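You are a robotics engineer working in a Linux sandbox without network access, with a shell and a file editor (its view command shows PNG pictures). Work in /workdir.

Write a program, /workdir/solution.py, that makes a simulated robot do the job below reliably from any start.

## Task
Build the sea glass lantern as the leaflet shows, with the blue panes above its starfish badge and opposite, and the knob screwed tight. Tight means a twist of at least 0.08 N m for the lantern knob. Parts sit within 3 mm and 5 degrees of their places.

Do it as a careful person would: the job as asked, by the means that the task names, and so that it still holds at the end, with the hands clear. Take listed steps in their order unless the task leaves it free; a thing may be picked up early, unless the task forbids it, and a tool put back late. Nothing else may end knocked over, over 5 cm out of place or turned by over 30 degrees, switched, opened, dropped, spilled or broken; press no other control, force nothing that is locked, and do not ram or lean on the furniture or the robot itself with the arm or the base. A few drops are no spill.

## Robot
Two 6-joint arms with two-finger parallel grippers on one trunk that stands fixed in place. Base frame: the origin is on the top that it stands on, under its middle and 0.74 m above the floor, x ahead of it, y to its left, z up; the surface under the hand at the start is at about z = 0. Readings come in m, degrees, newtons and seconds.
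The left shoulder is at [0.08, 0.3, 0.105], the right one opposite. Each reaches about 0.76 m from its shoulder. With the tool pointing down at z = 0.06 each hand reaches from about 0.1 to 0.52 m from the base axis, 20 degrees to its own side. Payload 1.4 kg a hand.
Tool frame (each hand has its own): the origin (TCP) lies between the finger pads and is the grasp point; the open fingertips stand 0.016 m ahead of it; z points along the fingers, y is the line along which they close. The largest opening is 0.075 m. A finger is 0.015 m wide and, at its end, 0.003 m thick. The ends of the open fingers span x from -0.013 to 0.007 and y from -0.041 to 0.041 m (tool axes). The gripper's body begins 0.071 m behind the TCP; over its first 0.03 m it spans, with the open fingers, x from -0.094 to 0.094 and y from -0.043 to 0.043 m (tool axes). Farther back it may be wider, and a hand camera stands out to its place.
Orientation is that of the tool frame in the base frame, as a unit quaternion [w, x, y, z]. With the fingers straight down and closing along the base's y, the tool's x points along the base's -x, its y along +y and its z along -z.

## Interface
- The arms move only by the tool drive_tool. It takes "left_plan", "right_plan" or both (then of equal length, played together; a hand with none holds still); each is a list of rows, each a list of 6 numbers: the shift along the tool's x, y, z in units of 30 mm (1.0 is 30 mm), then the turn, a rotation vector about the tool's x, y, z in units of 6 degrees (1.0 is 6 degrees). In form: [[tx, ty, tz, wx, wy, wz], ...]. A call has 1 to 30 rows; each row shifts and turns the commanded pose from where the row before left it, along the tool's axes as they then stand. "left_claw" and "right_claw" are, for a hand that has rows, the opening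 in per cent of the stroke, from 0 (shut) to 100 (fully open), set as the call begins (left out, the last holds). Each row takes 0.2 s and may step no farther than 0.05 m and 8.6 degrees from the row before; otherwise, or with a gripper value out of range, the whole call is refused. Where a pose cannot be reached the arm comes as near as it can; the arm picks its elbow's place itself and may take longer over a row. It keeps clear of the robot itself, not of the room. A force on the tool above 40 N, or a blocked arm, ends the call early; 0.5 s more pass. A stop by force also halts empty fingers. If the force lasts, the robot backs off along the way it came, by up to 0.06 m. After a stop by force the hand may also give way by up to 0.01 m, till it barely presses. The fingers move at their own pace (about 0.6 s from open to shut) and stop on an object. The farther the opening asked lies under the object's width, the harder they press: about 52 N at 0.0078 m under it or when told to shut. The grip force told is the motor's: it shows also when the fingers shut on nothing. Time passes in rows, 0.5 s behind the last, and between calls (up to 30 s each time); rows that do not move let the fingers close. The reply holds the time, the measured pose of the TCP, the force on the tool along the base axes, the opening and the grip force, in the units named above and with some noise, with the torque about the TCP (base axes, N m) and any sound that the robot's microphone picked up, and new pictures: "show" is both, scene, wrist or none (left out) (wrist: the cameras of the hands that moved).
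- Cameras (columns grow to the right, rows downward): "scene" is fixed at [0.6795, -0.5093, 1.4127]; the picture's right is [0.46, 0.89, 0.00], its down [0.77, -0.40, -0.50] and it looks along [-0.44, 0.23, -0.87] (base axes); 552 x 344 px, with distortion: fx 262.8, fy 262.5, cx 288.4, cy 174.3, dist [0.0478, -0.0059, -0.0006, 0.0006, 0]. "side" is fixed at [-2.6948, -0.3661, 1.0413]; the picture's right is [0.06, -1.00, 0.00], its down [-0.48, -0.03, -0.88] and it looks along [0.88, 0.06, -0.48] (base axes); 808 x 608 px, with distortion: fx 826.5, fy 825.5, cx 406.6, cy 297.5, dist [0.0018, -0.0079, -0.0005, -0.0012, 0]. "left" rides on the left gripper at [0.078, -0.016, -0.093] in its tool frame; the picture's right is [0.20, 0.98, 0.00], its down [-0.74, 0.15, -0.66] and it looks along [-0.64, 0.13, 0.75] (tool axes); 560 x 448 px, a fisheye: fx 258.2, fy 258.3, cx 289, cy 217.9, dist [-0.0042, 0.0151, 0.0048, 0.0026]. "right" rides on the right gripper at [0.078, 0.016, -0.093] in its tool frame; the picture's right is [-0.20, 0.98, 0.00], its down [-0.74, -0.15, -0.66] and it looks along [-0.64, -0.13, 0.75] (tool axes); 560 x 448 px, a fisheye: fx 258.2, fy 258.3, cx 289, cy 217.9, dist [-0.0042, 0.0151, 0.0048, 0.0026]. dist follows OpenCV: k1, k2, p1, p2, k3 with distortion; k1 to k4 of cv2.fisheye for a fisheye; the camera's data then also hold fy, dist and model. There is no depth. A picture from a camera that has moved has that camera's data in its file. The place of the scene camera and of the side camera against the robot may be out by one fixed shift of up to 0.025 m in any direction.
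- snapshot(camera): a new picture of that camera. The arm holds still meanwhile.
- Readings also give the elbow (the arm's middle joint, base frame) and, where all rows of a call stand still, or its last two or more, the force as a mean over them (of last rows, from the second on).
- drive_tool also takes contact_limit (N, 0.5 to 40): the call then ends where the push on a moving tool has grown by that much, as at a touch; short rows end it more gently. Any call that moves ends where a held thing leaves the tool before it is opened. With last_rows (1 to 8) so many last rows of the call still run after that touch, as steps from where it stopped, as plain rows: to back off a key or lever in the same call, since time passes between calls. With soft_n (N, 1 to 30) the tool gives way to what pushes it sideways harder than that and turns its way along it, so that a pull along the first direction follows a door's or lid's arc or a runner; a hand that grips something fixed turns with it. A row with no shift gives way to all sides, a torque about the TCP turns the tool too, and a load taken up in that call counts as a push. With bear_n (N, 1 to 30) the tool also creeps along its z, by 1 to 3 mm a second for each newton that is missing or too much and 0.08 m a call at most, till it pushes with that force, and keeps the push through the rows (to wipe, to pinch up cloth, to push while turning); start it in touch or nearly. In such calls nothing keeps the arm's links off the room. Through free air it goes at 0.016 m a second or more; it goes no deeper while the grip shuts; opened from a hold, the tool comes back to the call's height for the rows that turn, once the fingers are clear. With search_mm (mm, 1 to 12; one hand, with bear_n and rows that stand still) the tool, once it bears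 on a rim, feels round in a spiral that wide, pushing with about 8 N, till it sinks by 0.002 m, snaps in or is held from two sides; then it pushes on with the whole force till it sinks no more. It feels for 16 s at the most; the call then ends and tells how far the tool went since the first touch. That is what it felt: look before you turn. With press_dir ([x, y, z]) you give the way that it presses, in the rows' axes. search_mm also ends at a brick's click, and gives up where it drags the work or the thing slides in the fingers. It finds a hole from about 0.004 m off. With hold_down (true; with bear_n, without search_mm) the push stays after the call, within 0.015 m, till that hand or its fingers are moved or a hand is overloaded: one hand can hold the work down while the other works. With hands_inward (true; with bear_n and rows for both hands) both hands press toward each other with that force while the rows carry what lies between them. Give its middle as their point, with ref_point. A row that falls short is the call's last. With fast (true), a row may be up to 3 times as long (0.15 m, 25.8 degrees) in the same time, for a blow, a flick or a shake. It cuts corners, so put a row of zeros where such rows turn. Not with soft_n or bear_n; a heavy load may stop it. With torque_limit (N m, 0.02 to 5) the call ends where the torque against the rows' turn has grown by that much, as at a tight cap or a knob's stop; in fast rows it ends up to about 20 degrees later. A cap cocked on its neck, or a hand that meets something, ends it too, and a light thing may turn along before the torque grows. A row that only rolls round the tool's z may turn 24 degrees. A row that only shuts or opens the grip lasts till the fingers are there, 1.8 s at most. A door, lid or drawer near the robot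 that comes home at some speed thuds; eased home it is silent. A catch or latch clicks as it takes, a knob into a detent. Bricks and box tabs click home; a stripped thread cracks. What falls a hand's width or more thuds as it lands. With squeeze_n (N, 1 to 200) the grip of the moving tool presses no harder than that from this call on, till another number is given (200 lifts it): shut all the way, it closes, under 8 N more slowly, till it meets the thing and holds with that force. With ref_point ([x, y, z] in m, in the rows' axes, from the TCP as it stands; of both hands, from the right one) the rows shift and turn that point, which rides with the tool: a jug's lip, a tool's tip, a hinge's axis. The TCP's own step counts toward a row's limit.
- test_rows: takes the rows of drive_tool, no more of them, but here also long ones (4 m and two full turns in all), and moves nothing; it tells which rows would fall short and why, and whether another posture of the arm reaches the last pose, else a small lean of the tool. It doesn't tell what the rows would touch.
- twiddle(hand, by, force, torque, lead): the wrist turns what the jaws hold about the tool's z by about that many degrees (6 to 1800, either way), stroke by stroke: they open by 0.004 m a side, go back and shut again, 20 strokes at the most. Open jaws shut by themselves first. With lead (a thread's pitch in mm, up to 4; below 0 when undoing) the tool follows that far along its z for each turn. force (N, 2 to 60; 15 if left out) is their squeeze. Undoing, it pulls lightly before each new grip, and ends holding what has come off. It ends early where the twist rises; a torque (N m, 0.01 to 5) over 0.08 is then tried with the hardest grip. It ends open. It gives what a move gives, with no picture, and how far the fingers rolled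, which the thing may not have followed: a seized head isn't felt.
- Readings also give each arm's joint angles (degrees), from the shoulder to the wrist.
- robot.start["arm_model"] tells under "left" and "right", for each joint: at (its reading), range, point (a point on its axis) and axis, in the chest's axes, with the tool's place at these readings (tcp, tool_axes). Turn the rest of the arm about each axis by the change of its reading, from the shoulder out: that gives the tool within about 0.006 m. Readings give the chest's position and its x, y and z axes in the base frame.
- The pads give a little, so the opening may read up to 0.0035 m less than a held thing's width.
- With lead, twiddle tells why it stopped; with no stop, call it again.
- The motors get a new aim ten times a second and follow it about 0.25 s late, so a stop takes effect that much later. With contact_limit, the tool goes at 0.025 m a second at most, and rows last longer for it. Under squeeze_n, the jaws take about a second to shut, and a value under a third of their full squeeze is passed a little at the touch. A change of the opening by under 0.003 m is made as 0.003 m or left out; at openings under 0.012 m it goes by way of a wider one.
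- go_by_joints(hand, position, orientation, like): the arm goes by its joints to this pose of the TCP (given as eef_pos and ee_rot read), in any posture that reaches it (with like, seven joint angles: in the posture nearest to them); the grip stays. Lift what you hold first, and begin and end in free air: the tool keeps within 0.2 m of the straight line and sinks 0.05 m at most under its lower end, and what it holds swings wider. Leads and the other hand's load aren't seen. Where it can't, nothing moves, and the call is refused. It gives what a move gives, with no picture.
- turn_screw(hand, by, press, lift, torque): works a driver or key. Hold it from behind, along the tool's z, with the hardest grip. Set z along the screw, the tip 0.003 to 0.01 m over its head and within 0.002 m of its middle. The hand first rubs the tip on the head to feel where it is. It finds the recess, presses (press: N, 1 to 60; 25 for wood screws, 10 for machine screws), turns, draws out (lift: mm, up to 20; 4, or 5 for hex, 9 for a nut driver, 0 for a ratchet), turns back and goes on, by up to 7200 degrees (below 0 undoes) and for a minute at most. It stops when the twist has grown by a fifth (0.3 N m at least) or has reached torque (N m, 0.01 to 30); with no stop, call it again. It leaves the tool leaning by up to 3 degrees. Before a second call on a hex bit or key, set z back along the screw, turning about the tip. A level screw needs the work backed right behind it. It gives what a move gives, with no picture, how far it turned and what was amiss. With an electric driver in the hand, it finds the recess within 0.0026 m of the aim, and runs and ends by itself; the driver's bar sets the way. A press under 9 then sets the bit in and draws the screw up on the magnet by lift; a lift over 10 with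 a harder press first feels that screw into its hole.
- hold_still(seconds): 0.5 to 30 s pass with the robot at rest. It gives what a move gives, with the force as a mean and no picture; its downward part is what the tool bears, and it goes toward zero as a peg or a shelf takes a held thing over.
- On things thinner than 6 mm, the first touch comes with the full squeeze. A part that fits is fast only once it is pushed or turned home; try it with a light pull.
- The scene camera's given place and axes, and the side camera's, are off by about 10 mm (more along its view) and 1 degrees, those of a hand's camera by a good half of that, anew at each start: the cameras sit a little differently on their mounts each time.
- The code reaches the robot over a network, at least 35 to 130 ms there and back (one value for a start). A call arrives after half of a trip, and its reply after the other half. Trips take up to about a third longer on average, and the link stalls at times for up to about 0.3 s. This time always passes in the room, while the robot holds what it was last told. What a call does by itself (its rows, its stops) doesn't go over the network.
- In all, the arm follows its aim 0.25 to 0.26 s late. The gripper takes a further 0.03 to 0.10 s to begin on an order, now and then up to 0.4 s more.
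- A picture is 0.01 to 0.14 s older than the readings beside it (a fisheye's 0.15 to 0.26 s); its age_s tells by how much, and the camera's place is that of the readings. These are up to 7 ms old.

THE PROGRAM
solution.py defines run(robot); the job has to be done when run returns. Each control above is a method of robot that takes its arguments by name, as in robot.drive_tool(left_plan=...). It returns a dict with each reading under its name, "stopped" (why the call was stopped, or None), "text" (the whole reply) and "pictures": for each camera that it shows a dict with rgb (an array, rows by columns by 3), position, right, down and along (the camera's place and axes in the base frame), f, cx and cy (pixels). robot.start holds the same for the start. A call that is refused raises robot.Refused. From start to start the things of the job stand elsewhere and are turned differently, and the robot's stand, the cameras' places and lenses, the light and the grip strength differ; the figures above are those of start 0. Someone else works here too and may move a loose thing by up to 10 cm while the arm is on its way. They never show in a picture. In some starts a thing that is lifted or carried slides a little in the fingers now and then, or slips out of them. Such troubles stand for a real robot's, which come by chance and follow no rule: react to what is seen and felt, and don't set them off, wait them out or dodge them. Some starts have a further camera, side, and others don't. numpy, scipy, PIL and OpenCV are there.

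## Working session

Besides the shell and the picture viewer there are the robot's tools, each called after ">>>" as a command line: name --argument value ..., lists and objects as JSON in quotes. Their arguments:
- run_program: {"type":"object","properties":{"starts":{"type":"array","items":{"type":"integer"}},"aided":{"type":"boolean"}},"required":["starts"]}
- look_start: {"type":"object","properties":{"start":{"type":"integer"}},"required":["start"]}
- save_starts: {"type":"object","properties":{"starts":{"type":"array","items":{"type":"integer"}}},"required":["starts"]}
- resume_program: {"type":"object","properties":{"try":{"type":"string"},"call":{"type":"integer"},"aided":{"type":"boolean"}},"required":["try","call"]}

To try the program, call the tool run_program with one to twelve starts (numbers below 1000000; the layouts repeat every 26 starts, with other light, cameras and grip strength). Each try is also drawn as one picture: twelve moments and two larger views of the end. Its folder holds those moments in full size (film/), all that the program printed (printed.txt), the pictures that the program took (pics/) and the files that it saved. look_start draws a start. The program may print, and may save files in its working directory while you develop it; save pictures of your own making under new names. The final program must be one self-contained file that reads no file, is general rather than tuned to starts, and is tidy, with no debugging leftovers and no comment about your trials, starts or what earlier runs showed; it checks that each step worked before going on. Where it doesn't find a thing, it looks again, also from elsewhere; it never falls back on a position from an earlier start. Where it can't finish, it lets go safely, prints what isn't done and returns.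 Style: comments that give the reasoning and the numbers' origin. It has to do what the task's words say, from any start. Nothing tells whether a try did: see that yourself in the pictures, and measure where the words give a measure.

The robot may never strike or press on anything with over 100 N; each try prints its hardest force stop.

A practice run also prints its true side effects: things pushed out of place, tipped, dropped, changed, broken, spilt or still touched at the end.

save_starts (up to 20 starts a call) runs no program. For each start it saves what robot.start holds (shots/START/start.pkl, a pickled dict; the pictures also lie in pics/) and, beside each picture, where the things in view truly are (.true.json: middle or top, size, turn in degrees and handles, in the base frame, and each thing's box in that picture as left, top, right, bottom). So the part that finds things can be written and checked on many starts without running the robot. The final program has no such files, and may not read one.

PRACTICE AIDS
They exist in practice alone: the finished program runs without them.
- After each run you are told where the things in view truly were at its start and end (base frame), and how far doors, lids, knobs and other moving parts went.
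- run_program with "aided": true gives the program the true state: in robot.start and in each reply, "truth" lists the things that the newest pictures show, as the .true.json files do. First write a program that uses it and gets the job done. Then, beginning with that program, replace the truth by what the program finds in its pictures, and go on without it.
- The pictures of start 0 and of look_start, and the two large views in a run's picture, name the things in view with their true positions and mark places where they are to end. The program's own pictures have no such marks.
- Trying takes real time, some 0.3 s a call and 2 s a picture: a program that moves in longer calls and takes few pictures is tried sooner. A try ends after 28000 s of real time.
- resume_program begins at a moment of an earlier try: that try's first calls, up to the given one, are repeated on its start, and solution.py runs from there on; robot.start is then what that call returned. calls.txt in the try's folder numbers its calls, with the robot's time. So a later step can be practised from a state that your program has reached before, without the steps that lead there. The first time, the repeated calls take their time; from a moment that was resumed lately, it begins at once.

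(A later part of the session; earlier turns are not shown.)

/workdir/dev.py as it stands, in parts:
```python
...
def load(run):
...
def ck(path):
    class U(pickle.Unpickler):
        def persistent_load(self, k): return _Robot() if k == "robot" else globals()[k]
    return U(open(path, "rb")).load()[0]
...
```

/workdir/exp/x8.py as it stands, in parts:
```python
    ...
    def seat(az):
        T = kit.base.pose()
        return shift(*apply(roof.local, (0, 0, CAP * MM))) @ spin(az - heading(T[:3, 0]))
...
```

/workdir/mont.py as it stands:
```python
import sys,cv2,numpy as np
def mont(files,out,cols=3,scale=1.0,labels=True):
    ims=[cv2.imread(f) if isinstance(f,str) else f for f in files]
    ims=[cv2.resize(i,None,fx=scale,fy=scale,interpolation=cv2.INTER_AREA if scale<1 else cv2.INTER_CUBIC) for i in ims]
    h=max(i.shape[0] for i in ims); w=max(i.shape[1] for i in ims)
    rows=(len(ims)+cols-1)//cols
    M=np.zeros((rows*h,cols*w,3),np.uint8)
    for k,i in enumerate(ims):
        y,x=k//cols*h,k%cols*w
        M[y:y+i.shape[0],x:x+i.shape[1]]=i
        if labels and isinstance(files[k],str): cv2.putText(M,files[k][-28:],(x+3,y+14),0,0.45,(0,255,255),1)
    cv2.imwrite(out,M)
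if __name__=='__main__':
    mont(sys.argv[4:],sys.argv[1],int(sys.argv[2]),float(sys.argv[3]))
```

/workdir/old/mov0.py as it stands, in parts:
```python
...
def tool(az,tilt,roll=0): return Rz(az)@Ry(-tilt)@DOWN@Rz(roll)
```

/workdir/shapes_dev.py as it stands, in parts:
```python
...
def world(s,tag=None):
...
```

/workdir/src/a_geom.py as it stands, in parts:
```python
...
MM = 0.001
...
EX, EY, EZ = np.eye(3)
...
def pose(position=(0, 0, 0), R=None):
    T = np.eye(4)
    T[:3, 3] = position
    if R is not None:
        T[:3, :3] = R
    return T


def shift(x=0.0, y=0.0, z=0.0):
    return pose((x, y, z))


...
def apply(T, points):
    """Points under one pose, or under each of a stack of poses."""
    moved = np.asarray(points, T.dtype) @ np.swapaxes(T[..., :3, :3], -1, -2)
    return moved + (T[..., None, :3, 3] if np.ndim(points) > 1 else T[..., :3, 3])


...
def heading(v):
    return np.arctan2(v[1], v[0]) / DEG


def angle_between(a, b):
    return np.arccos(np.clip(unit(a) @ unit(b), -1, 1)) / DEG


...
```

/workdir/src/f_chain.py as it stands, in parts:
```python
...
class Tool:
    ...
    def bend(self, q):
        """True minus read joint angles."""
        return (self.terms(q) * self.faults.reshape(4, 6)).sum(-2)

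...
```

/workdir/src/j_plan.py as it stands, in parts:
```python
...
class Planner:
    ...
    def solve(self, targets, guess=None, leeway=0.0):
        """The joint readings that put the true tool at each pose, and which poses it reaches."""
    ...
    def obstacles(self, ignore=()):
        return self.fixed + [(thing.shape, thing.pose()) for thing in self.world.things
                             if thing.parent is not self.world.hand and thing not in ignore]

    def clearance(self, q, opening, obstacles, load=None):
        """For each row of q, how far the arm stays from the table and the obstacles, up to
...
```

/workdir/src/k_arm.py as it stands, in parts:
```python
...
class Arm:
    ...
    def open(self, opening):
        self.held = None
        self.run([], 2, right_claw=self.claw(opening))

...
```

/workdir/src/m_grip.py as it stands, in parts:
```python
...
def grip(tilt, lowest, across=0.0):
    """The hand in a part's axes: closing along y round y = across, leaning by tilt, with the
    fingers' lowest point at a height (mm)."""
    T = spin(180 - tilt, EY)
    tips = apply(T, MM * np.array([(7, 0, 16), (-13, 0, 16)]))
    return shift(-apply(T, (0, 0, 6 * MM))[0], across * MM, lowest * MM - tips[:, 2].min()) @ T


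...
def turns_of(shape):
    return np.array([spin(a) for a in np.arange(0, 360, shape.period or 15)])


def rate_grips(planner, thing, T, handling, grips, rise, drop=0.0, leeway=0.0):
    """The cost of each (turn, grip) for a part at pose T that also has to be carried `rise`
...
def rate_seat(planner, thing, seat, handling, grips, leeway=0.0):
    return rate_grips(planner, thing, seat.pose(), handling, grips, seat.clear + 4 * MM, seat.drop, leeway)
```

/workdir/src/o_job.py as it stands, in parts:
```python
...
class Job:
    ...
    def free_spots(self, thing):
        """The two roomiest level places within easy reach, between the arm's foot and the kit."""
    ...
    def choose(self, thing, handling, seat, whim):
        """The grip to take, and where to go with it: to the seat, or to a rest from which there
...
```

```bash
cd /workdir; cat t8.py; cat t25.py
```

```text
"""offline: Kit from the stored survey pictures, then plans the job"""
from t5 import *
import dev
class FakeArm:
    def __init__(s,w,pl,V): s.world,s.planner,s.tool,s.V,s.opening,s.load=w,pl,w.tool,V,.008,None
    def follow(s,*a,**k): pass
    def claw(s,o): return 0
    def travel(s,*a,**k):
        if not s.V: raise Trouble('no more')
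    def look(s,*d):
        v=s.V.pop(0);s.world.note(v['l']);shot=s.world.shot({'pictures':{'right':v['meta']}});s.world.observe(shot);return shot
def boot(s):
    st=start(s);w=World(st);pl=Planner(w,st)
    j=Job.__new__(Job);j.world=w;j.planner=pl;j.random=np.random.default_rng(0)
    j.arm=FakeArm(w,pl,[v for v in load(f'runs/007_start{s}') if v['hand']=='right']);j.mover=Mover(w,j.arm)
    p=dev.debug;dev.debug=lambda *a:None
    j.kit=Kit(w,j.arm);dev.debug=p
    return j
if __name__=='__main__':
  for s in map(int,sys.argv[2:]):
    print('== layout',s)
    j=boot(s);q0=j.world.tool.q
    for thing,h,seat in j.steps():
        try:
            if sys.argv[1]=='all' or any(n in thing.name for n in sys.argv[1].split(',')):
                print(thing.name,thing.pose()[:3,2:].T.ravel());q0=do(j,thing,h,seat,q0)
            else: q0=j.planner.solve(j.planner.stance(*SURVEY[0])[None])[0][0]
        except Trouble as e: print('  !!!',e)
        thing.parent=seat.frame;thing.local=seat.local
"""t25.py run a b: freely fitted tops of posts (mm off nominal, base axes) per look"""
from dev import *
run,a,b=sys.argv[1],int(sys.argv[2]),int(sys.argv[3])
SH={'base':base_shape(),'post':post_shape(),'pane':pane_shape('green'),'holder':holder_shape(),'candle':candle_shape(),'frame':frame_shape(),'roof':roof_shape()}
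for k in range(a,b+1):
    d=pickle.load(open(f'runs/{run}/L{k:03d}.pkl','rb'));Bw=dict(d['things'])['base'];B=inv(Bw);s='';pic=Picture(d['data']);back=inv(d['camera'])
    P=sorted([T for n,T in d['things'] if n=='post'],key=lambda T:((B@T)[1,3]>0,(B@T)[0,3]>0))
    for T in P:
        others=[(SH[n.split()[-1]],back@U) for n,U in d['things'] if n.split()[-1] in SH and U is not T]+[(hand_shape(round(d['opening']/MM,1)),inv(d['mount']))]
        A=adjoint(shift(z=.009));f=Fit(pic,SH['post'],back@T,A@spread(np.array([.3,.3,.3]),np.array([1.5,1.5,.7]))@A.T,others)
        if f.seen<8: s+=' '*26;continue
        C=np.linalg.inv(f.info+np.linalg.inv(A@spread(np.array([.3,.3,.3]),np.array([1.5,1.5,.7]))@A.T))
        W=B@d['camera']@f.pose;J=W[:3,:3]@adjoint(shift(z=-.112))[:3];sd=np.sqrt(np.diag(J@C@J.T))/MM
        top=apply(W,[0,0,.112])/MM;s+=' (%4.1f %4.1f ±%.1f %.1f m%.1f)'%(*(top[:2]-48*np.sign(top[:2])),*sd[:2],f.match)
    if s.strip(): print(k,d['call'],s)
```

```bash
cd /workdir; cat > t26.py <<'EOF'
from dev import *
job=ck(sys.argv[1]);thing,h,seat=job.todo[0];pl=job.planner
print(thing.name,thing.pose()[:3,3],seat.pose()[:3,3],'bend',job.world.tool.bend(job.world.tool.q))
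start=rate_grips(pl,thing,thing.pose(),h,h.grips,h.lift)[0].min(0)
end=rate_seat(pl,thing,seat,h,h.grips)[0].min(0)
for k,g in enumerate(h.grips):
    if np.isfinite(start[k]) or np.isfinite(end[k]): print('%d tilt %.0f h %.0f: %.1f %.1f'%(h.final[k],angle_between(g[:3,2],-EZ)*np.sign(g[0,2]),g[2,3]/MM,start[k],end[k]),end=' | ')
print()
print(job.free_spots(thing))
try: job.choose(thing,h,seat,0)
except Trouble as e: print(e)
EOF
python t26.py runs/025_start144/ck_2.pkl; for s in 137 138 139 140 141 142 143 146 148 155; do grep -m1 "choose post" runs/025_start$s/log.txt; done
```

```text
post [ 0.704 -0.34   0.008] [ 0.464 -0.178  0.015] bend [-0.025  0.729 -0.612  1.085  0.902 -1.62 ]
1 tilt 30 h 113: inf 0.1 | 1 tilt 30 h 103: inf 0.1 | 1 tilt 30 h 93: inf 0.1 | 1 tilt 30 h 83: inf 0.1 | 1 tilt 30 h 73: inf 0.1 | 1 tilt 32 h 113: inf 0.1 | 1 tilt 32 h 103: inf 0.1 | 1 tilt 32 h 93: inf 0.1 | 1 tilt 32 h 83: inf 0.1 | 1 tilt 32 h 73: inf 0.1 | 1 tilt 34 h 113: inf 0.1 | 1 tilt 34 h 103: inf 0.1 | 1 tilt 34 h 93: inf 0.1 | 1 tilt 34 h 83: inf 0.1 | 1 tilt 34 h 73: inf 0.1 | 1 tilt 36 h 113: inf 0.1 | 1 tilt 36 h 103: inf 0.1 | 1 tilt 36 h 93: inf 0.1 | 1 tilt 36 h 83: inf 0.1 | 1 tilt 36 h 73: inf 0.1 | 1 tilt 38 h 113: inf 0.1 | 1 tilt 38 h 103: inf 0.1 | 1 tilt 38 h 93: inf 0.1 | 1 tilt 38 h 83: inf 0.1 | 1 tilt 38 h 73: inf 0.1 | 1 tilt 40 h 113: inf 0.1 | 1 tilt 40 h 103: inf 0.1 | 1 tilt 40 h 93: inf 0.1 | 1 tilt 40 h 83: inf 0.1 | 1 tilt 40 h 73: inf 0.1 | 1 tilt 42 h 113: inf 0.1 | 1 tilt 42 h 103: inf 0.1 | 1 tilt 42 h 93: inf 0.1 | 1 tilt 42 h 83: inf 0.1 | 1 tilt 42 h 73: inf 0.1 | 1 tilt 44 h 112: inf 0.1 | 1 tilt 44 h 102: inf 0.1 | 1 tilt 44 h 92: inf 0.1 | 1 tilt 44 h 82: inf 0.1 | 1 tilt 44 h 72: inf 0.1 | 1 tilt 46 h 112: inf 0.1 | 1 tilt 46 h 102: inf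 0.1 | 1 tilt 46 h 92: inf 0.1 | 1 tilt 46 h 82: inf 0.1 | 1 tilt 46 h 72: inf 0.1 | 1 tilt 48 h 112: inf 0.1 | 1 tilt 48 h 102: inf 0.1 | 1 tilt 48 h 92: inf 0.1 | 1 tilt 48 h 82: inf 0.1 | 1 tilt 48 h 72: inf 0.1 | 1 tilt 50 h 112: inf 0.1 | 1 tilt 50 h 102: inf 0.1 | 1 tilt 50 h 92: inf 0.1 | 1 tilt 50 h 82: inf 0.1 | 1 tilt 50 h 72: inf 0.1 | 1 tilt 52 h 111: inf 0.1 | 1 tilt 52 h 101: inf 0.1 | 1 tilt 52 h 91: inf 0.1 | 1 tilt 52 h 81: inf 0.1 | 1 tilt 52 h 71: inf 0.1 | 1 tilt 54 h 111: inf 0.1 | 1 tilt 54 h 101: inf 0.1 | 1 tilt 54 h 91: inf 0.1 | 1 tilt 54 h 81: inf 0.1 | 1 tilt 54 h 71: inf 0.1 | 1 tilt 56 h 111: inf 0.1 | 1 tilt 56 h 101: inf 0.1 | 1 tilt 56 h 91: inf 0.1 | 1 tilt 56 h 81: inf 0.1 | 1 tilt 56 h 71: inf 0.3 | 1 tilt 58 h 110: inf 0.1 | 1 tilt 58 h 100: inf 0.1 | 1 tilt 58 h 90: inf 0.1 | 1 tilt 58 h 80: inf 0.1 | 1 tilt 58 h 70: inf 2.9 | 1 tilt 60 h 110: inf 0.1 | 1 tilt 60 h 100: inf 0.1 | 1 tilt 60 h 90: inf 0.1 | 1 tilt 60 h 80: inf 0.3 | 1 tilt 62 h 110: inf 0.1 | 1 tilt 62 h 100: inf 0.1 | 1 tilt 62 h 90: inf 0.1 | 1 tilt 62 h 80: inf 2.9 | 1 tilt 64 h 109: inf 0.1 | 1 tilt 64 h 99: inf 0.1 | 1 tilt 64 h 89: inf 0.3 | 1 tilt 66 h 109: inf 0.1 | 1 tilt 66 h 99: inf 0.1 | 1 tilt 66 h 89: inf 2.7 | 1 tilt 68 h 108: inf 0.1 | 1 tilt 68 h 98: inf 0.2 | 1 tilt 70 h 108: inf 0.1 | 1 tilt 70 h 98: inf 2.5 | 1 tilt -45 h 83: inf 0.6 | 1 tilt -30 h 85: inf 0.3 | 1 tilt -15 h 85: inf 0.3 | 1 tilt 0 h 85: inf 11.0 | 1 tilt 15 h 84: inf 0.1 | 1 tilt 30 h 83: inf 0.1 | 1 tilt 45 h 81: inf 0.1 | 1 tilt 60 h 78: inf 0.9 | 0 tilt -45 h 68: inf 4.0 | 0 tilt -30 h 70: inf 1.7 | 0 tilt -15 h 70: inf 0.3 | 0 tilt 0 h 70: inf 2.3 | 0 tilt 15 h 69: inf 0.1 | 0 tilt 30 h 68: inf 0.1 | 0 tilt 45 h 66: inf 0.1 | 
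[array([ 0.29, -0.37,  0.  ]), array([ 0.365, -0.4  ,  0.   ])]
the hand finds no way to take the post to its place
choose post cost 8.6 tilt 64 height 89 goal 1 [ 0.   -0.    1.    0.46 -0.19  0.01]
choose post cost 11.0 tilt 70 height 108 goal 1 [ 0.    0.    1.    0.47 -0.17  0.01]
choose post cost 9.6 tilt 68 height 98 goal 1 [ 0.    0.    1.    0.46 -0.18  0.01]
choose post cost 9.4 tilt 68 height 98 goal 1 [-0.   -0.    1.    0.46 -0.18  0.01]
choose post cost 8.5 tilt 64 height 89 goal 1 [ 0.   -0.    1.    0.45 -0.18  0.01]
choose post cost 8.8 tilt 64 height 89 goal 1 [ 0.   -0.    1.    0.45 -0.17  0.01]
choose post cost 9.9 tilt 68 height 98 goal 1 [ 0.   -0.    1.    0.47 -0.17  0.01]
choose post cost 12.5 tilt 70 height 108 goal 1 [ 0.   -0.    1.    0.47 -0.18  0.01]
choose post cost 9.8 tilt 68 height 98 goal 1 [ 0.    0.    1.    0.47 -0.17  0.01]
choose post cost 14.0 tilt 68 height 98 goal 1 [ 0.   -0.    1.    0.47 -0.16  0.01]
```

```bash
cd /workdir; cat > t27.py <<'EOF'
from dev import *
np.set_printoptions(precision=1)
job=ck(sys.argv[1]);thing,h,seat=job.todo[0];pl=job.planner
print(pl.chain.limits.T, thing.pose()[:3,3]*1e3)
obst=pl.obstacles([thing])
for low in (106,96,86,76):
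  for tilt in range(56,84,4):
    hands=thing.pose()@turns_of(thing.shape)@grip(tilt,low)
    k=(hands[:,0,2]).argmax();H=hands[k]
    q,r=pl.solve(np.array([H,shift(z=.024)@H]),leeway=8)
    print(low,tilt,r,q[0],q[1,2:4],'clear',pl.clearance(q,h.open,obst)/MM)
EOF
python t27.py runs/025_start144/ck_2.pkl
```

```text
[[-148.  -88.    2.  -88.    2. -118.]
 [ 173.  118.  175.   88.  178.  118.]] [ 704.1 -340.4    8.5]
106 56 [False False] [-12.4  82.4  16.9  88.   44.9 -39.6] [16.9 92.6] clear [ -76.  -112.8]
106 60 [False False] [-13.2  73.   16.9  69.1  41.8 -37.5] [16.9 88.4] clear [ -9.8 -27.3]
106 64 [False False] [-13.9  74.5  16.9  57.3  38.9 -34.5] [16.9 72.4] clear [-12.2 -69.5]
106 68 [ True False] [-14.6  64.   27.1  36.6  36.1 -31.2] [16.9 57.6] clear [-21.1 -35.1]
106 72 [ True  True] [-15.2  57.8  42.7  21.6  33.5 -27.1] [34.2 28.6] clear [-21.2 -21.2]
106 76 [ True  True] [-15.8  54.9  52.2   8.8  31.3 -22.2] [46.8 14.3] clear [-21.2 -21.2]
106 80 [ True  True] [-16.3  53.5  59.3  -3.8  29.4 -16.5] [55.3  1. ] clear [-21.2 -21.2]
96 56 [False False] [-12.4  87.8  16.9  92.6  45.  -39.5] [16.9 92.6] clear [-112.4 -131.5]
96 60 [False False] [-13.2  58.3  36.9  49.9  41.8 -37.6] [16.9 92.6] clear [  -5.5 -118.5]
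96 64 [False False] [-13.9  81.7  16.9  60.5  38.9 -34.5] [16.9 62.8] clear [-58.6 -32.5]
96 68 [ True False] [-14.6  62.3  32.6  32.7  36.1 -31.2] [17.  50.6] clear [-21.1  -9.3]
96 72 [ True  True] [-15.2  57.6  45.4  19.1  33.5 -27.1] [38.3 25.4] clear [-21.3 -21.2]
96 76 [ True  True] [-15.8  55.1  54.    6.7  31.3 -22.2] [49.2 11.9] clear [-21.3 -21.2]
96 80 [ True  True] [-16.3  54.   60.6  -5.7  29.4 -16.5] [57.1 -1. ] clear [-21.2 -21.2]
86 56 [False False] [-12.4  85.8  16.9  92.6  44.9 -39.5] [16.9 90.4] clear [-97.  -45.1]
86 60 [False False] [-13.2  79.2  16.9  67.3  41.8 -37.3] [16.9 77.1] clear [-44.5  -5.3]
86 64 [False False] [-13.9  62.4  41.8  39.5  38.8 -34.8] [16.9 60.4] clear [-14.3 -31. ]
86 68 [ True  True] [-14.6  61.5  36.5  29.5  36.1 -31.2] [23.9 38.6] clear [-21.1 -21.1]
86 72 [ True  True] [-15.2  57.6  47.7  16.8  33.5 -27.1] [41.6 22.6] clear [-21.3 -21.2]
86 76 [ True  True] [-15.8  55.5  55.7   4.7  31.3 -22.2] [51.4  9.7] clear [-21.3 -21.2]
86 80 [ True  True] [-16.3  54.6  61.9  -7.5  29.4 -16.5] [58.7 -3. ] clear [-21.2 -21.2]
76 56 [False False] [-12.4  65.3  16.9  76.6  44.9 -39.7] [16.9 92.6] clear [  12.3 -137. ]
76 60 [False False] [-13.2  65.5  41.8  50.6  41.8 -37.5] [16.9 67.3] clear [-35.5 -11.8]
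76 64 [ True False] [-13.9  69.7  19.1  43.6  38.8 -34.6] [16.9 61.8] clear [-21.1 -62.3]
76 68 [ True  True] [-14.6  61.   39.7  26.8  36.1 -31.2] [30.6 34.1] clear [-21.1 -21.1]
76 72 [ True  True] [-15.2  57.7  49.7  14.7  33.5 -27.1] [44.4 20.1] clear [-21.3 -21.3]
76 76 [ True  True] [-15.8  55.9  57.1   2.8  31.3 -22.2] [53.3  7.6] clear [-21.3 -21.2]
76 80 [ True  True] [-16.3  55.2  62.9  -9.3  29.4 -16.5] [60.1 -4.9] clear [-27.2 -21.2]
```

```bash
cd /workdir; cat >> t27.py <<'EOF'
H=(thing.pose()@turns_of(thing.shape)@grip(72,96));H=H[H[:,0,2].argmax()]
q,r=pl.solve(H[None],leeway=8)
for t in job.world.things:
    print(t.name,t.pose()[:3,3]*1e3,'%.0f'%heading(t.pose()[:2,0]),'%.0f'%angle_between(t.pose()[:3,2],EZ),pl.clearance(q,h.open,[(t.shape,t.pose())])/MM)
print(apply(H,np.array([[.086,.018,-.102],[-.05,0,-.09],[-.13,0,-.16]]))*1e3)
EOF
python t27.py runs/025_start144/ck_2.pkl | tail -22; python - <<'EOF'
import cv2
im=cv2.imread('/workdir/runs/025_start144/film.png');print(im.shape)
EOF
grep -n "L2[5-9] \|L3[0-9] " runs/025_start144/log.txt | cut -c1-200
```

```text
76 76 [ True  True] [-15.8  55.9  57.1   2.8  31.3 -22.2] [53.3  7.6] clear [-21.3 -21.2]
76 80 [ True  True] [-16.3  55.2  62.9  -9.3  29.4 -16.5] [60.1 -4.9] clear [-27.2 -21.2]
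base [ 395.8 -178.2    0.1] -45 0 [30.]
leaflet [510.1 -22.2   0.1] -46 0 [30.]
roof [ 599.6 -268.7    8.6] 46 0 [29.9]
top frame [317.4  -6.5   8.2] 45 0 [30.]
pane board [244.5   3.3  -0.1] -45 0 [30.]
green pane [131.    0.1   8.6] -47 6 [30.]
blue pane [172.5  36.4   8. ] -46 3 [30.]
green pane [212.6  76.1   7.8] -46 3 [30.]
blue pane [252.9 113.4   7. ] -46 1 [30.]
post board [ 576.  -331.8   -0.1] -45 0 [11.4]
post [ 584.8 -459.2    8.2] -45 0 [0.]
post [ 624.4 -419.5    8.3] -46 0 [-21.3]
post [ 663.7 -380.7    8.3] -43 1 [1.6]
post [ 704.1 -340.4    8.5] -45 0 [11.3]
candle holder [ 394.9 -178.    32.3] -45 0 [30.]
candle [ 394.4 -177.3   34.2] -60 1 [30.]
knob [ 466.4 -376.    13. ] -97 39 [30.]
[[ 599.7 -419.    65.4]
 [ 650.  -394.4  191.2]
 [ 620.2 -424.2  288.8]]
(1000, 1280, 3)
194:   L25  base 0.98 leafl 0.97(1.7) roof 0.91 frame 1.00 board 0.96 board 0.97 post 0.91 post 0.74 post 0.71 holde 0.92 candl 0.96 knob 0.98
197:   L26  base 0.94 leafl 0.85(1.8) roof 0.90 frame 0.99(1.4) board 0.78 pane 0.68 pane 0.93 pane 0.94 pane 0.92 board 0.99 post 1.00 holde 0.96 candl 0.95
200:   L27  base 0.99 leafl 0.99(1.6) roof 0.88 board 0.95 post 0.89 post 0.89 post 0.93 post 0.92 holde 0.96 candl 0.96 knob 0.96
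203:   L28  leafl 0.95(1.3) roof 0.97(1.6) board 0.91 post 0.95 post 0.91 post 0.89 post 0.94 knob 0.84
206:   L29  roof 1.00(1.8) board 0.80 post 0.98(1.0) post 0.92 post 0.88 post 0.97
209:   L30  leafl 1.00(1.3) roof 0.88(1.4) board 0.68 post 0.97 post 0.90 post 0.92 post 0.95
232:   L31  base 0.97 leafl 0.98(1.7) roof 0.92 frame 1.00(1.2) board 0.97 board 0.94 post 0.88 post 0.69 post 0.66(1.5) holde 0.91 candl 0.96 knob 0.99
235:   L32  base 0.93 leafl 0.83(1.4) roof 0.90 frame 0.97 board 0.77 pane 0.58 pane 0.95 pane 0.92 pane 0.87 board 1.00 post 0.92 holde 0.96 candl 0.93
238:   L33  roof 0.99(1.5) board 0.82 post 0.98 post 0.92 post 0.95 post 0.94
241:   L34  leafl 1.00 roof 0.88(1.2) board 0.71 post 1.00 post 0.93 post 0.88 post 0.99(8.9)
262:   L35  roof 0.83 board 0.82 post 0.94 post 0.93 post 0.94 post 0.97(7.3)
264:   L36  roof 0.91(1.1) board 0.84 post 0.98 post 0.92 post 0.96 post 0.97
270:   L37  board 0.88 post 0.98(2.0) post 0.94 post 0.99 post 0.98(7.5)
274:   L38  base 1.00 leafl 0.87(1.7) roof 0.99(2.1) frame 0.93 board 0.98 post 0.99 post 0.88 candl 0.87
278:   L39  base 0.99(1.6) leafl 0.88(1.6) roof 0.97(1.1) frame 0.96 board 1.00 post 1.00 post 0.88 candl 0.93
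```

```bash
cd /workdir; sed -i 's/k=(hands\[:,0,2\]).argmax()/k=(hands[:,1,2]-hands[:,0,2]).argmin()/; s/H=H\[H\[:,0,2\].argmax()\]/H=H[(H[:,1,2]-H[:,0,2]).argmin()]/' t27.py; python t27.py runs/025_start144/ck_2.pkl | cut -c1-130
```

```text
[[-148.  -88.    2.  -88.    2. -118.]
 [ 173.  118.  175.   88.  178.  118.]] [ 704.1 -340.4    8.5]
106 56 [False False] [  4.4  78.1  16.9  72.9 128.5  34.7] [16.9 92.5] clear [-48.2 -60. ]
106 60 [False False] [  5.1  78.7  16.9  60.3 131.1  32.5] [21.4 49.6] clear [-40.7  19.6]
106 64 [ True  True] [  5.8  58.   36.6  31.9 133.6  29.9] [18.8 43.6] clear [ 5.6 20.4]
106 68 [ True  True] [  6.4  53.5  48.6  19.7 135.9  26.8] [41.2 26.1] clear [-4.1 19.9]
106 72 [ True  True] [  7.   50.9  57.1   8.6 138.   23.2] [51.8 14. ] clear [-6.4 10.2]
106 76 [ True  True] [  7.5  49.4  63.8  -2.3 139.8  19.2] [59.7  2.6] clear [-6.4  0.8]
106 80 [ True  True] [  8.   48.8  69.2 -13.2 141.3  14.6] [65.9 -8.6] clear [-6.5 -6.4]
96 56 [False False] [  4.4  55.2  37.1  47.  128.5  34.9] [16.9 92.6] clear [   7.  -100.7]
96 60 [False False] [  5.1  68.5  17.   47.5 131.1  32.6] [27.2 45.6] clear [-4.  17.5]
96 64 [ True  True] [  5.8  57.2  40.4  28.9 133.6  29.9] [29.4 37.2] clear [-4.4 18. ]
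96 68 [ True  True] [  6.4  53.4  51.   17.3 135.9  26.8] [44.6 23.3] clear [-6.4  9.9]
96 72 [ True  True] [  7.   51.1  58.9   6.5 138.   23.2] [54.2 11.7] clear [-6.4  0.2]
96 76 [ True  True] [  7.5  49.9  65.2  -4.2 139.8  19.2] [61.5  0.5] clear [-6.4 -6.4]
96 80 [ True  True] [  8.   49.5  70.3 -15.  141.3  14.6] [ 67.3 -10.5] clear [-14.4  -6.4]
86 56 [False False] [  4.4  74.3  16.9  60.4 128.5  34.8] [16.9 71.4] clear [-30.8 -26.9]
86 60 [ True False] [  5.1  63.4  27.6  40.  131.1  32.6] [30.  42.8] clear [-4.5  9.7]
86 64 [ True  True] [  5.8  56.8  43.5  26.2 133.6  29.9] [34.8 33.3] clear [-6.3  9.6]
86 68 [ True  True] [  6.4  53.5  53.1  15.1 135.9  26.8] [47.5 20.7] clear [-6.4 -0.1]
86 72 [ True  True] [  7.   51.5  60.5   4.5 138.   23.2] [56.3  9.5] clear [-6.4 -6.3]
86 76 [ True  True] [  7.5  50.4  66.5  -6.1 139.8  19.2] [63.1 -1.5] clear [-15.   -6.4]
86 80 [ True  True] [  8.   50.2  71.3 -16.7 141.3  14.6] [ 68.6 -12.4] clear [-23.4  -6.4]
76 56 [False False] [  4.4  71.3  17.   52.2 128.5  34.8] [16.9 64.4] clear [-19.2 -16.3]
76 60 [ True False] [  5.1  61.8  33.   36.1 131.1  32.6] [24.5 43.6] clear [-6.3 11.5]
76 64 [ True  True] [  5.8  56.6  46.1  23.8 133.6  29.9] [38.9 30.1] clear [-6.3 -0.4]
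76 68 [ True  True] [  6.4  53.6  55.   13.  135.9  26.8] [50.  18.3] clear [-6.8 -6.3]
76 72 [ True  True] [  7.   51.9  62.    2.6 138.   23.2] [58.1  7.3] clear [-15.5  -6.3]
76 76 [ True  True] [  7.5  51.   67.6  -7.9 139.8  19.2] [64.6 -3.4] clear [-24.1  -6.4]
76 80 [ True  True] [  8.   51.   72.2 -18.5 141.3  14.6] [ 69.8 -14.3] clear [-32.5 -10.7]
base [ 395.8 -178.2    0.1] -45 0 [30.]
leaflet [510.1 -22.2   0.1] -46 0 [30.]
roof [ 599.6 -268.7    8.6] 46 0 [-6.4]
top frame [317.4  -6.5   8.2] 45 0 [30.]
pane board [244.5   3.3  -0.1] -45 0 [30.]
green pane [131.    0.1   8.6] -47 6 [30.]
blue pane [172.5  36.4   8. ] -46 3 [30.]
green pane [212.6  76.1   7.8] -46 3 [30.]
blue pane [252.9 113.4   7. ] -46 1 [30.]
post board [ 576.  -331.8   -0.1] -45 0 [28.]
post [ 584.8 -459.2    8.2] -45 0 [30.]
post [ 624.4 -419.5    8.3] -46 0 [30.]
post [ 663.7 -380.7    8.3] -43 1 [14.2]
post [ 704.1 -340.4    8.5] -45 0 [11.3]
candle holder [ 394.9 -178.    32.3] -45 0 [30.]
candle [ 394.4 -177.3   34.2] -60 1 [30.]
knob [ 466.4 -376.    13. ] -97 39 [30.]
[[ 625.6 -236.2   65.9]
 [ 650.3 -287.1  191.5]
 [ 620.6 -257.7  289.2]]
```

```bash
cd /workdir; grep -v seed runs/025_start139/log.txt | sed -n '/#178 t/,/#192 t/p' | cut -c1-175; python t25.py 025_start139 62 72
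```

```text
  #178 t402 rows 7  F [ 1. -0. -3.] w 3.4/37 dq [ 0.   0.2  0.3 -0.6 -0.   0.1] 
   L74  frame 1.00 board 0.50(1.0) pane 0.98(1.1) pane 0.88(1.2)
in hand [-0.13  0.06  1.4   0.07  0.32 -0.09] opening 0.0034
  #179 t403 rows 0 sync=1 F [-0. -0. -3.] w 3.4/36 dq [-0.1  0.1  0.3 -0.5 -0.   0.1] 
  #180 t408 rows 21  F [-1. -1. -1.] w 3.4/36 dq [-0.1 -0.7  0.6  0.7  0.5  0.4] 
   L75  base 0.92 leafl 0.77 roof 0.76 frame 0.94 board 0.67 pane 0.96 pane 1.00 pane 0.92 board 0.93 post 0.77 post 0.81 post 0.81 holde 0.79 candl 0.93 knob 0.99
ST arrive [ -0.8  -4.  124.8] [ 3.7 -2.9 -0.2] sd [0.4 0.2 0.3]
TRIAL [0. 0.]
  #181 t410 rows 7  F [-4.  0. -4.] w 3.4/36 dq [-0.1 -0.4  0.6  0.3  0.3  0.3] 
   L76  base 1.00 leafl 0.76 roof 0.75 frame 0.92 board 0.65 pane 0.96 pane 1.00 pane 0.90 board 0.94 post 0.69 post 0.82 post 0.85 post 0.91 holde 0.84 candl 0.90 knob 0.98
ST hover [ -0.3  -0.2 111.6] [ 2.4 -1.5  0. ] sd [0.3 0.2 0.3]
  #182 t412 rows 6  F [-1. -0.  1.] w 3.4/37 dq [ 0.  -0.6  0.7 -0.   0.   0. ] 
ST nudge 107 [ -0.8  -0.1 107.8] [ 1.9 -1.2  0.1] sd [0.3 0.2 0.4]
  #183 t414 rows 4  F [-4.  0. -4.] w 3.4/36 dq [-0.1 -0.5  0.6 -0.   0.   0. ] 
ST nudge 107 [  1.   -0.3 106.5] [ 1.7 -1.2 -0.1] sd [0.3 0.3 0.4]
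  #184 t415 rows 4  F [-2. -1. -3.] w 3.4/36 dq [-0.  -0.   0.1  0.  -0.   0.1] 
ST nudge 107 [  0.7   2.1 108.6] [ 2.  -1.4  0.1] sd [0.4 0.3 0.4]
  #185 t417 rows 5  F [3. 1. 1.] w 3.4/37 dq [-0.1  0.1  0.1  0.  -0.1 -0. ] 
ST nudge 107 [  0.2  -0.7 105.6] [ 1.5 -1.  -0. ] sd [0.4 0.4 0.5]
  #186 t419 rows 8  F [-3. -1. -3.] w 3.4/36 dq [-0.1 -0.3  0.2 -0.  -0.   0. ] 
ST nudge 97 [-0.4 -0.1 97.3] [ 0.5 -0.3  0.1] sd [0.5 0.4 0.6]
  #187 t421 rows 6  F [-0. -0.  0.] w 3.4/37 dq [ 0.1 -0.5  0.3 -0.  -0.1  0.1] 
ST nudge 93 [-1.3  0.2 93.6] [-0.   0.1  0.1] sd [0.5 0.5 0.6]
  #188 t422 rows 6  F [-0.  0. -0.] w 3.4/36 dq [ 0.  -0.3  0.4 -0.   0.  -0. ] 
ST nudge 89 [ 0.7 -0.3 87.9] [-0.8  0.6 -0.1] sd [0.5 0.5 0.6]
  #189 t424 rows 8  F [4. 0. 1.] w 3.4/37 dq [ 0.1 -0.2  0.5  0.6 -0.  -0. ] 
   L77  base 1.00 leafl 0.70 roof 0.80(1.3) frame 0.94 board 0.75 pane 0.92 pane 1.00 pane 0.93 pane 1.00(1.4) board 0.99 post 0.86(1.4) post 0.63 post 0.93 post 0.88 holde 0.
ST down 70 [-1.3 -1.  68.4] [-0.3  0.2  0.1] sd [0.3 0.2 0.3]
  #190 t430 rows 22  F [-1. -1. 13.] w 3.4/37 dq [-0.1 -0.6 -0.4  1.3  0.1 -0. ] 
   L78  base 0.93 leafl 0.72 roof 0.92(1.9) frame 0.69(1.3) pane 0.75 pane 0.70 board 0.85 post 0.43 post 0.62(2.1) post 0.74(2.5) knob 0.97
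ST down -1 [-1.3  1.9  6.3] [ 0.5 -0.5  1.2] sd [0.4 0.2 0.3]
  #191 t431 rows 2 right_c=29.3 F [ 0. -0.  4.] w 22.3/0 dq [-0.1 -0.5  0.2  0.5  0.1 -0. ] 
  #192 t433 rows 8  F [-1.  0. -2.] w 22.3/0 dq [-0.3 -0.1  0.4 -0.7  0.1 -0. ] 
62 149  ( 0.3  0.1 ±0.1 0.2 m1.0) ( 0.1  0.3 ±0.3 0.2 m0.9) (-0.0 -0.0 ±0.1 0.4 m0.9) (-0.4 -0.7 ±0.3 0.4 m0.9)
63 151  ( 0.3 -0.3 ±0.4 0.2 m0.9) (-0.3  0.2 ±0.2 0.2 m0.9) (-0.2  0.2 ±0.4 0.4 m0.9) (-0.0 -0.3 ±0.2 0.4 m0.8)
67 160                            ( 0.2 -0.0 ±0.6 0.2 m1.0)                           (-0.2 -0.3 ±0.5 0.3 m0.8)
68 161                            ( 0.1 -0.0 ±0.6 0.2 m1.0)                           (-0.3 -0.5 ±0.5 0.3 m0.8)
69 168  ( 0.1 -0.1 ±0.3 0.1 m0.9) ( 0.3 -0.5 ±0.7 0.2 m0.8) (-0.2  0.4 ±0.3 0.3 m0.8) (-0.5 -0.2 ±0.6 0.3 m0.8)
70 169  (-2.5 -0.1 ±0.6 0.1 m0.9)                           (-0.1  0.3 ±0.6 0.7 m1.0) ( 0.2  0.2 ±1.6 0.8 m0.9)
71 171  (-0.2  0.2 ±0.4 0.1 m0.9) (-0.1 -0.1 ±0.9 0.2 m0.8) (-0.6 -0.1 ±0.4 0.4 m0.9) (-0.8 -0.5 ±0.9 0.4 m0.8)
```

```bash
cd /workdir; python t25.py 025_start139 75 79; cat zp.py; python - <<'EOF'
from dev import *
ims=[]
for k in (76,77,78,79):
    d=pickle.load(open(f'runs/025_start139/L{k:03d}.pkl','rb'))
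    im=d['data']['rgb'][...,::-1]
    ims.append(cv2.resize(im[20:448,60:500],None,fx=1.7,fy=1.7,interpolation=cv2.INTER_CUBIC))
mont(ims,'v/m.png',2,1)
EOF
```

```text
75 180  (-5.1  1.4 ±0.3 0.4 m0.7) (-0.1  0.6 ±0.2 0.3 m0.8) (-0.1  0.2 ±0.2 0.4 m0.8) ( 0.1 -0.3 ±0.2 0.5 m0.8)
76 181  ( 1.4  0.4 ±0.3 0.3 m0.8) (-0.2  0.4 ±0.1 0.3 m0.8) ( 0.1  0.0 ±0.2 0.4 m0.9) (-0.2 -0.1 ±0.2 0.5 m0.9)
77 189  (-0.0 -0.6 ±0.3 0.2 m0.8) (-0.9 -1.9 ±0.1 0.2 m0.8) ( 0.0  0.4 ±0.3 0.5 m0.9) (-0.2  0.7 ±0.2 0.6 m0.9)
78 190  (-0.5 -3.8 ±0.5 0.3 m0.9) (-0.8 -4.6 ±0.1 0.3 m0.9) (-0.2  1.9 ±0.5 1.0 m0.8)                          
79 192  (-0.7 -3.3 ±0.3 0.3 m0.9) (-0.6 -4.4 ±0.1 0.3 m0.9) (-1.2  3.7 ±0.4 0.8 m0.8) (-1.1  6.5 ±0.2 0.9 m0.8)
"""zp.py run x0 y0 x1 y1 scale k..: raw crop + held pane's (red) and posts' (cyan) believed edges"""
from dev import *
run=sys.argv[1];x0,y0,x1,y1,S=map(int,sys.argv[2:7]);ims=[]
for k in map(int,sys.argv[7:]):
    d=pickle.load(open(f'runs/{run}/L{k:03d}.pkl','rb'));pic=Picture(d['data']);back=inv(d['camera'])
    raw=cv2.resize(pic.rgb[y0:y1,x0:x1,::-1].astype('u1'),None,fx=S,fy=S,interpolation=cv2.INTER_CUBIC);im=raw.copy()
    P=min([T for n,T in d['things'] if n.endswith('pane')],key=lambda T:np.linalg.norm((back@T)[:3,3]+(back@T)[:3,2]*.09))
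    for sh,T,col in [(pane_shape('green'),P,(0,0,255))]+[(post_shape(),T,(255,255,0)) for n,T in d['things'] if n=='post']:
        o=Outline(pic,sh,back@T,[])
        for p in o.pixels: cv2.circle(im,tuple(((p-(x0,y0)+0.5)*S*16-8).astype(int)),24,col,-1,cv2.LINE_AA,4)
    ims+=[raw,im]
mont(ims,'v/m.png',len(ims),1)
```

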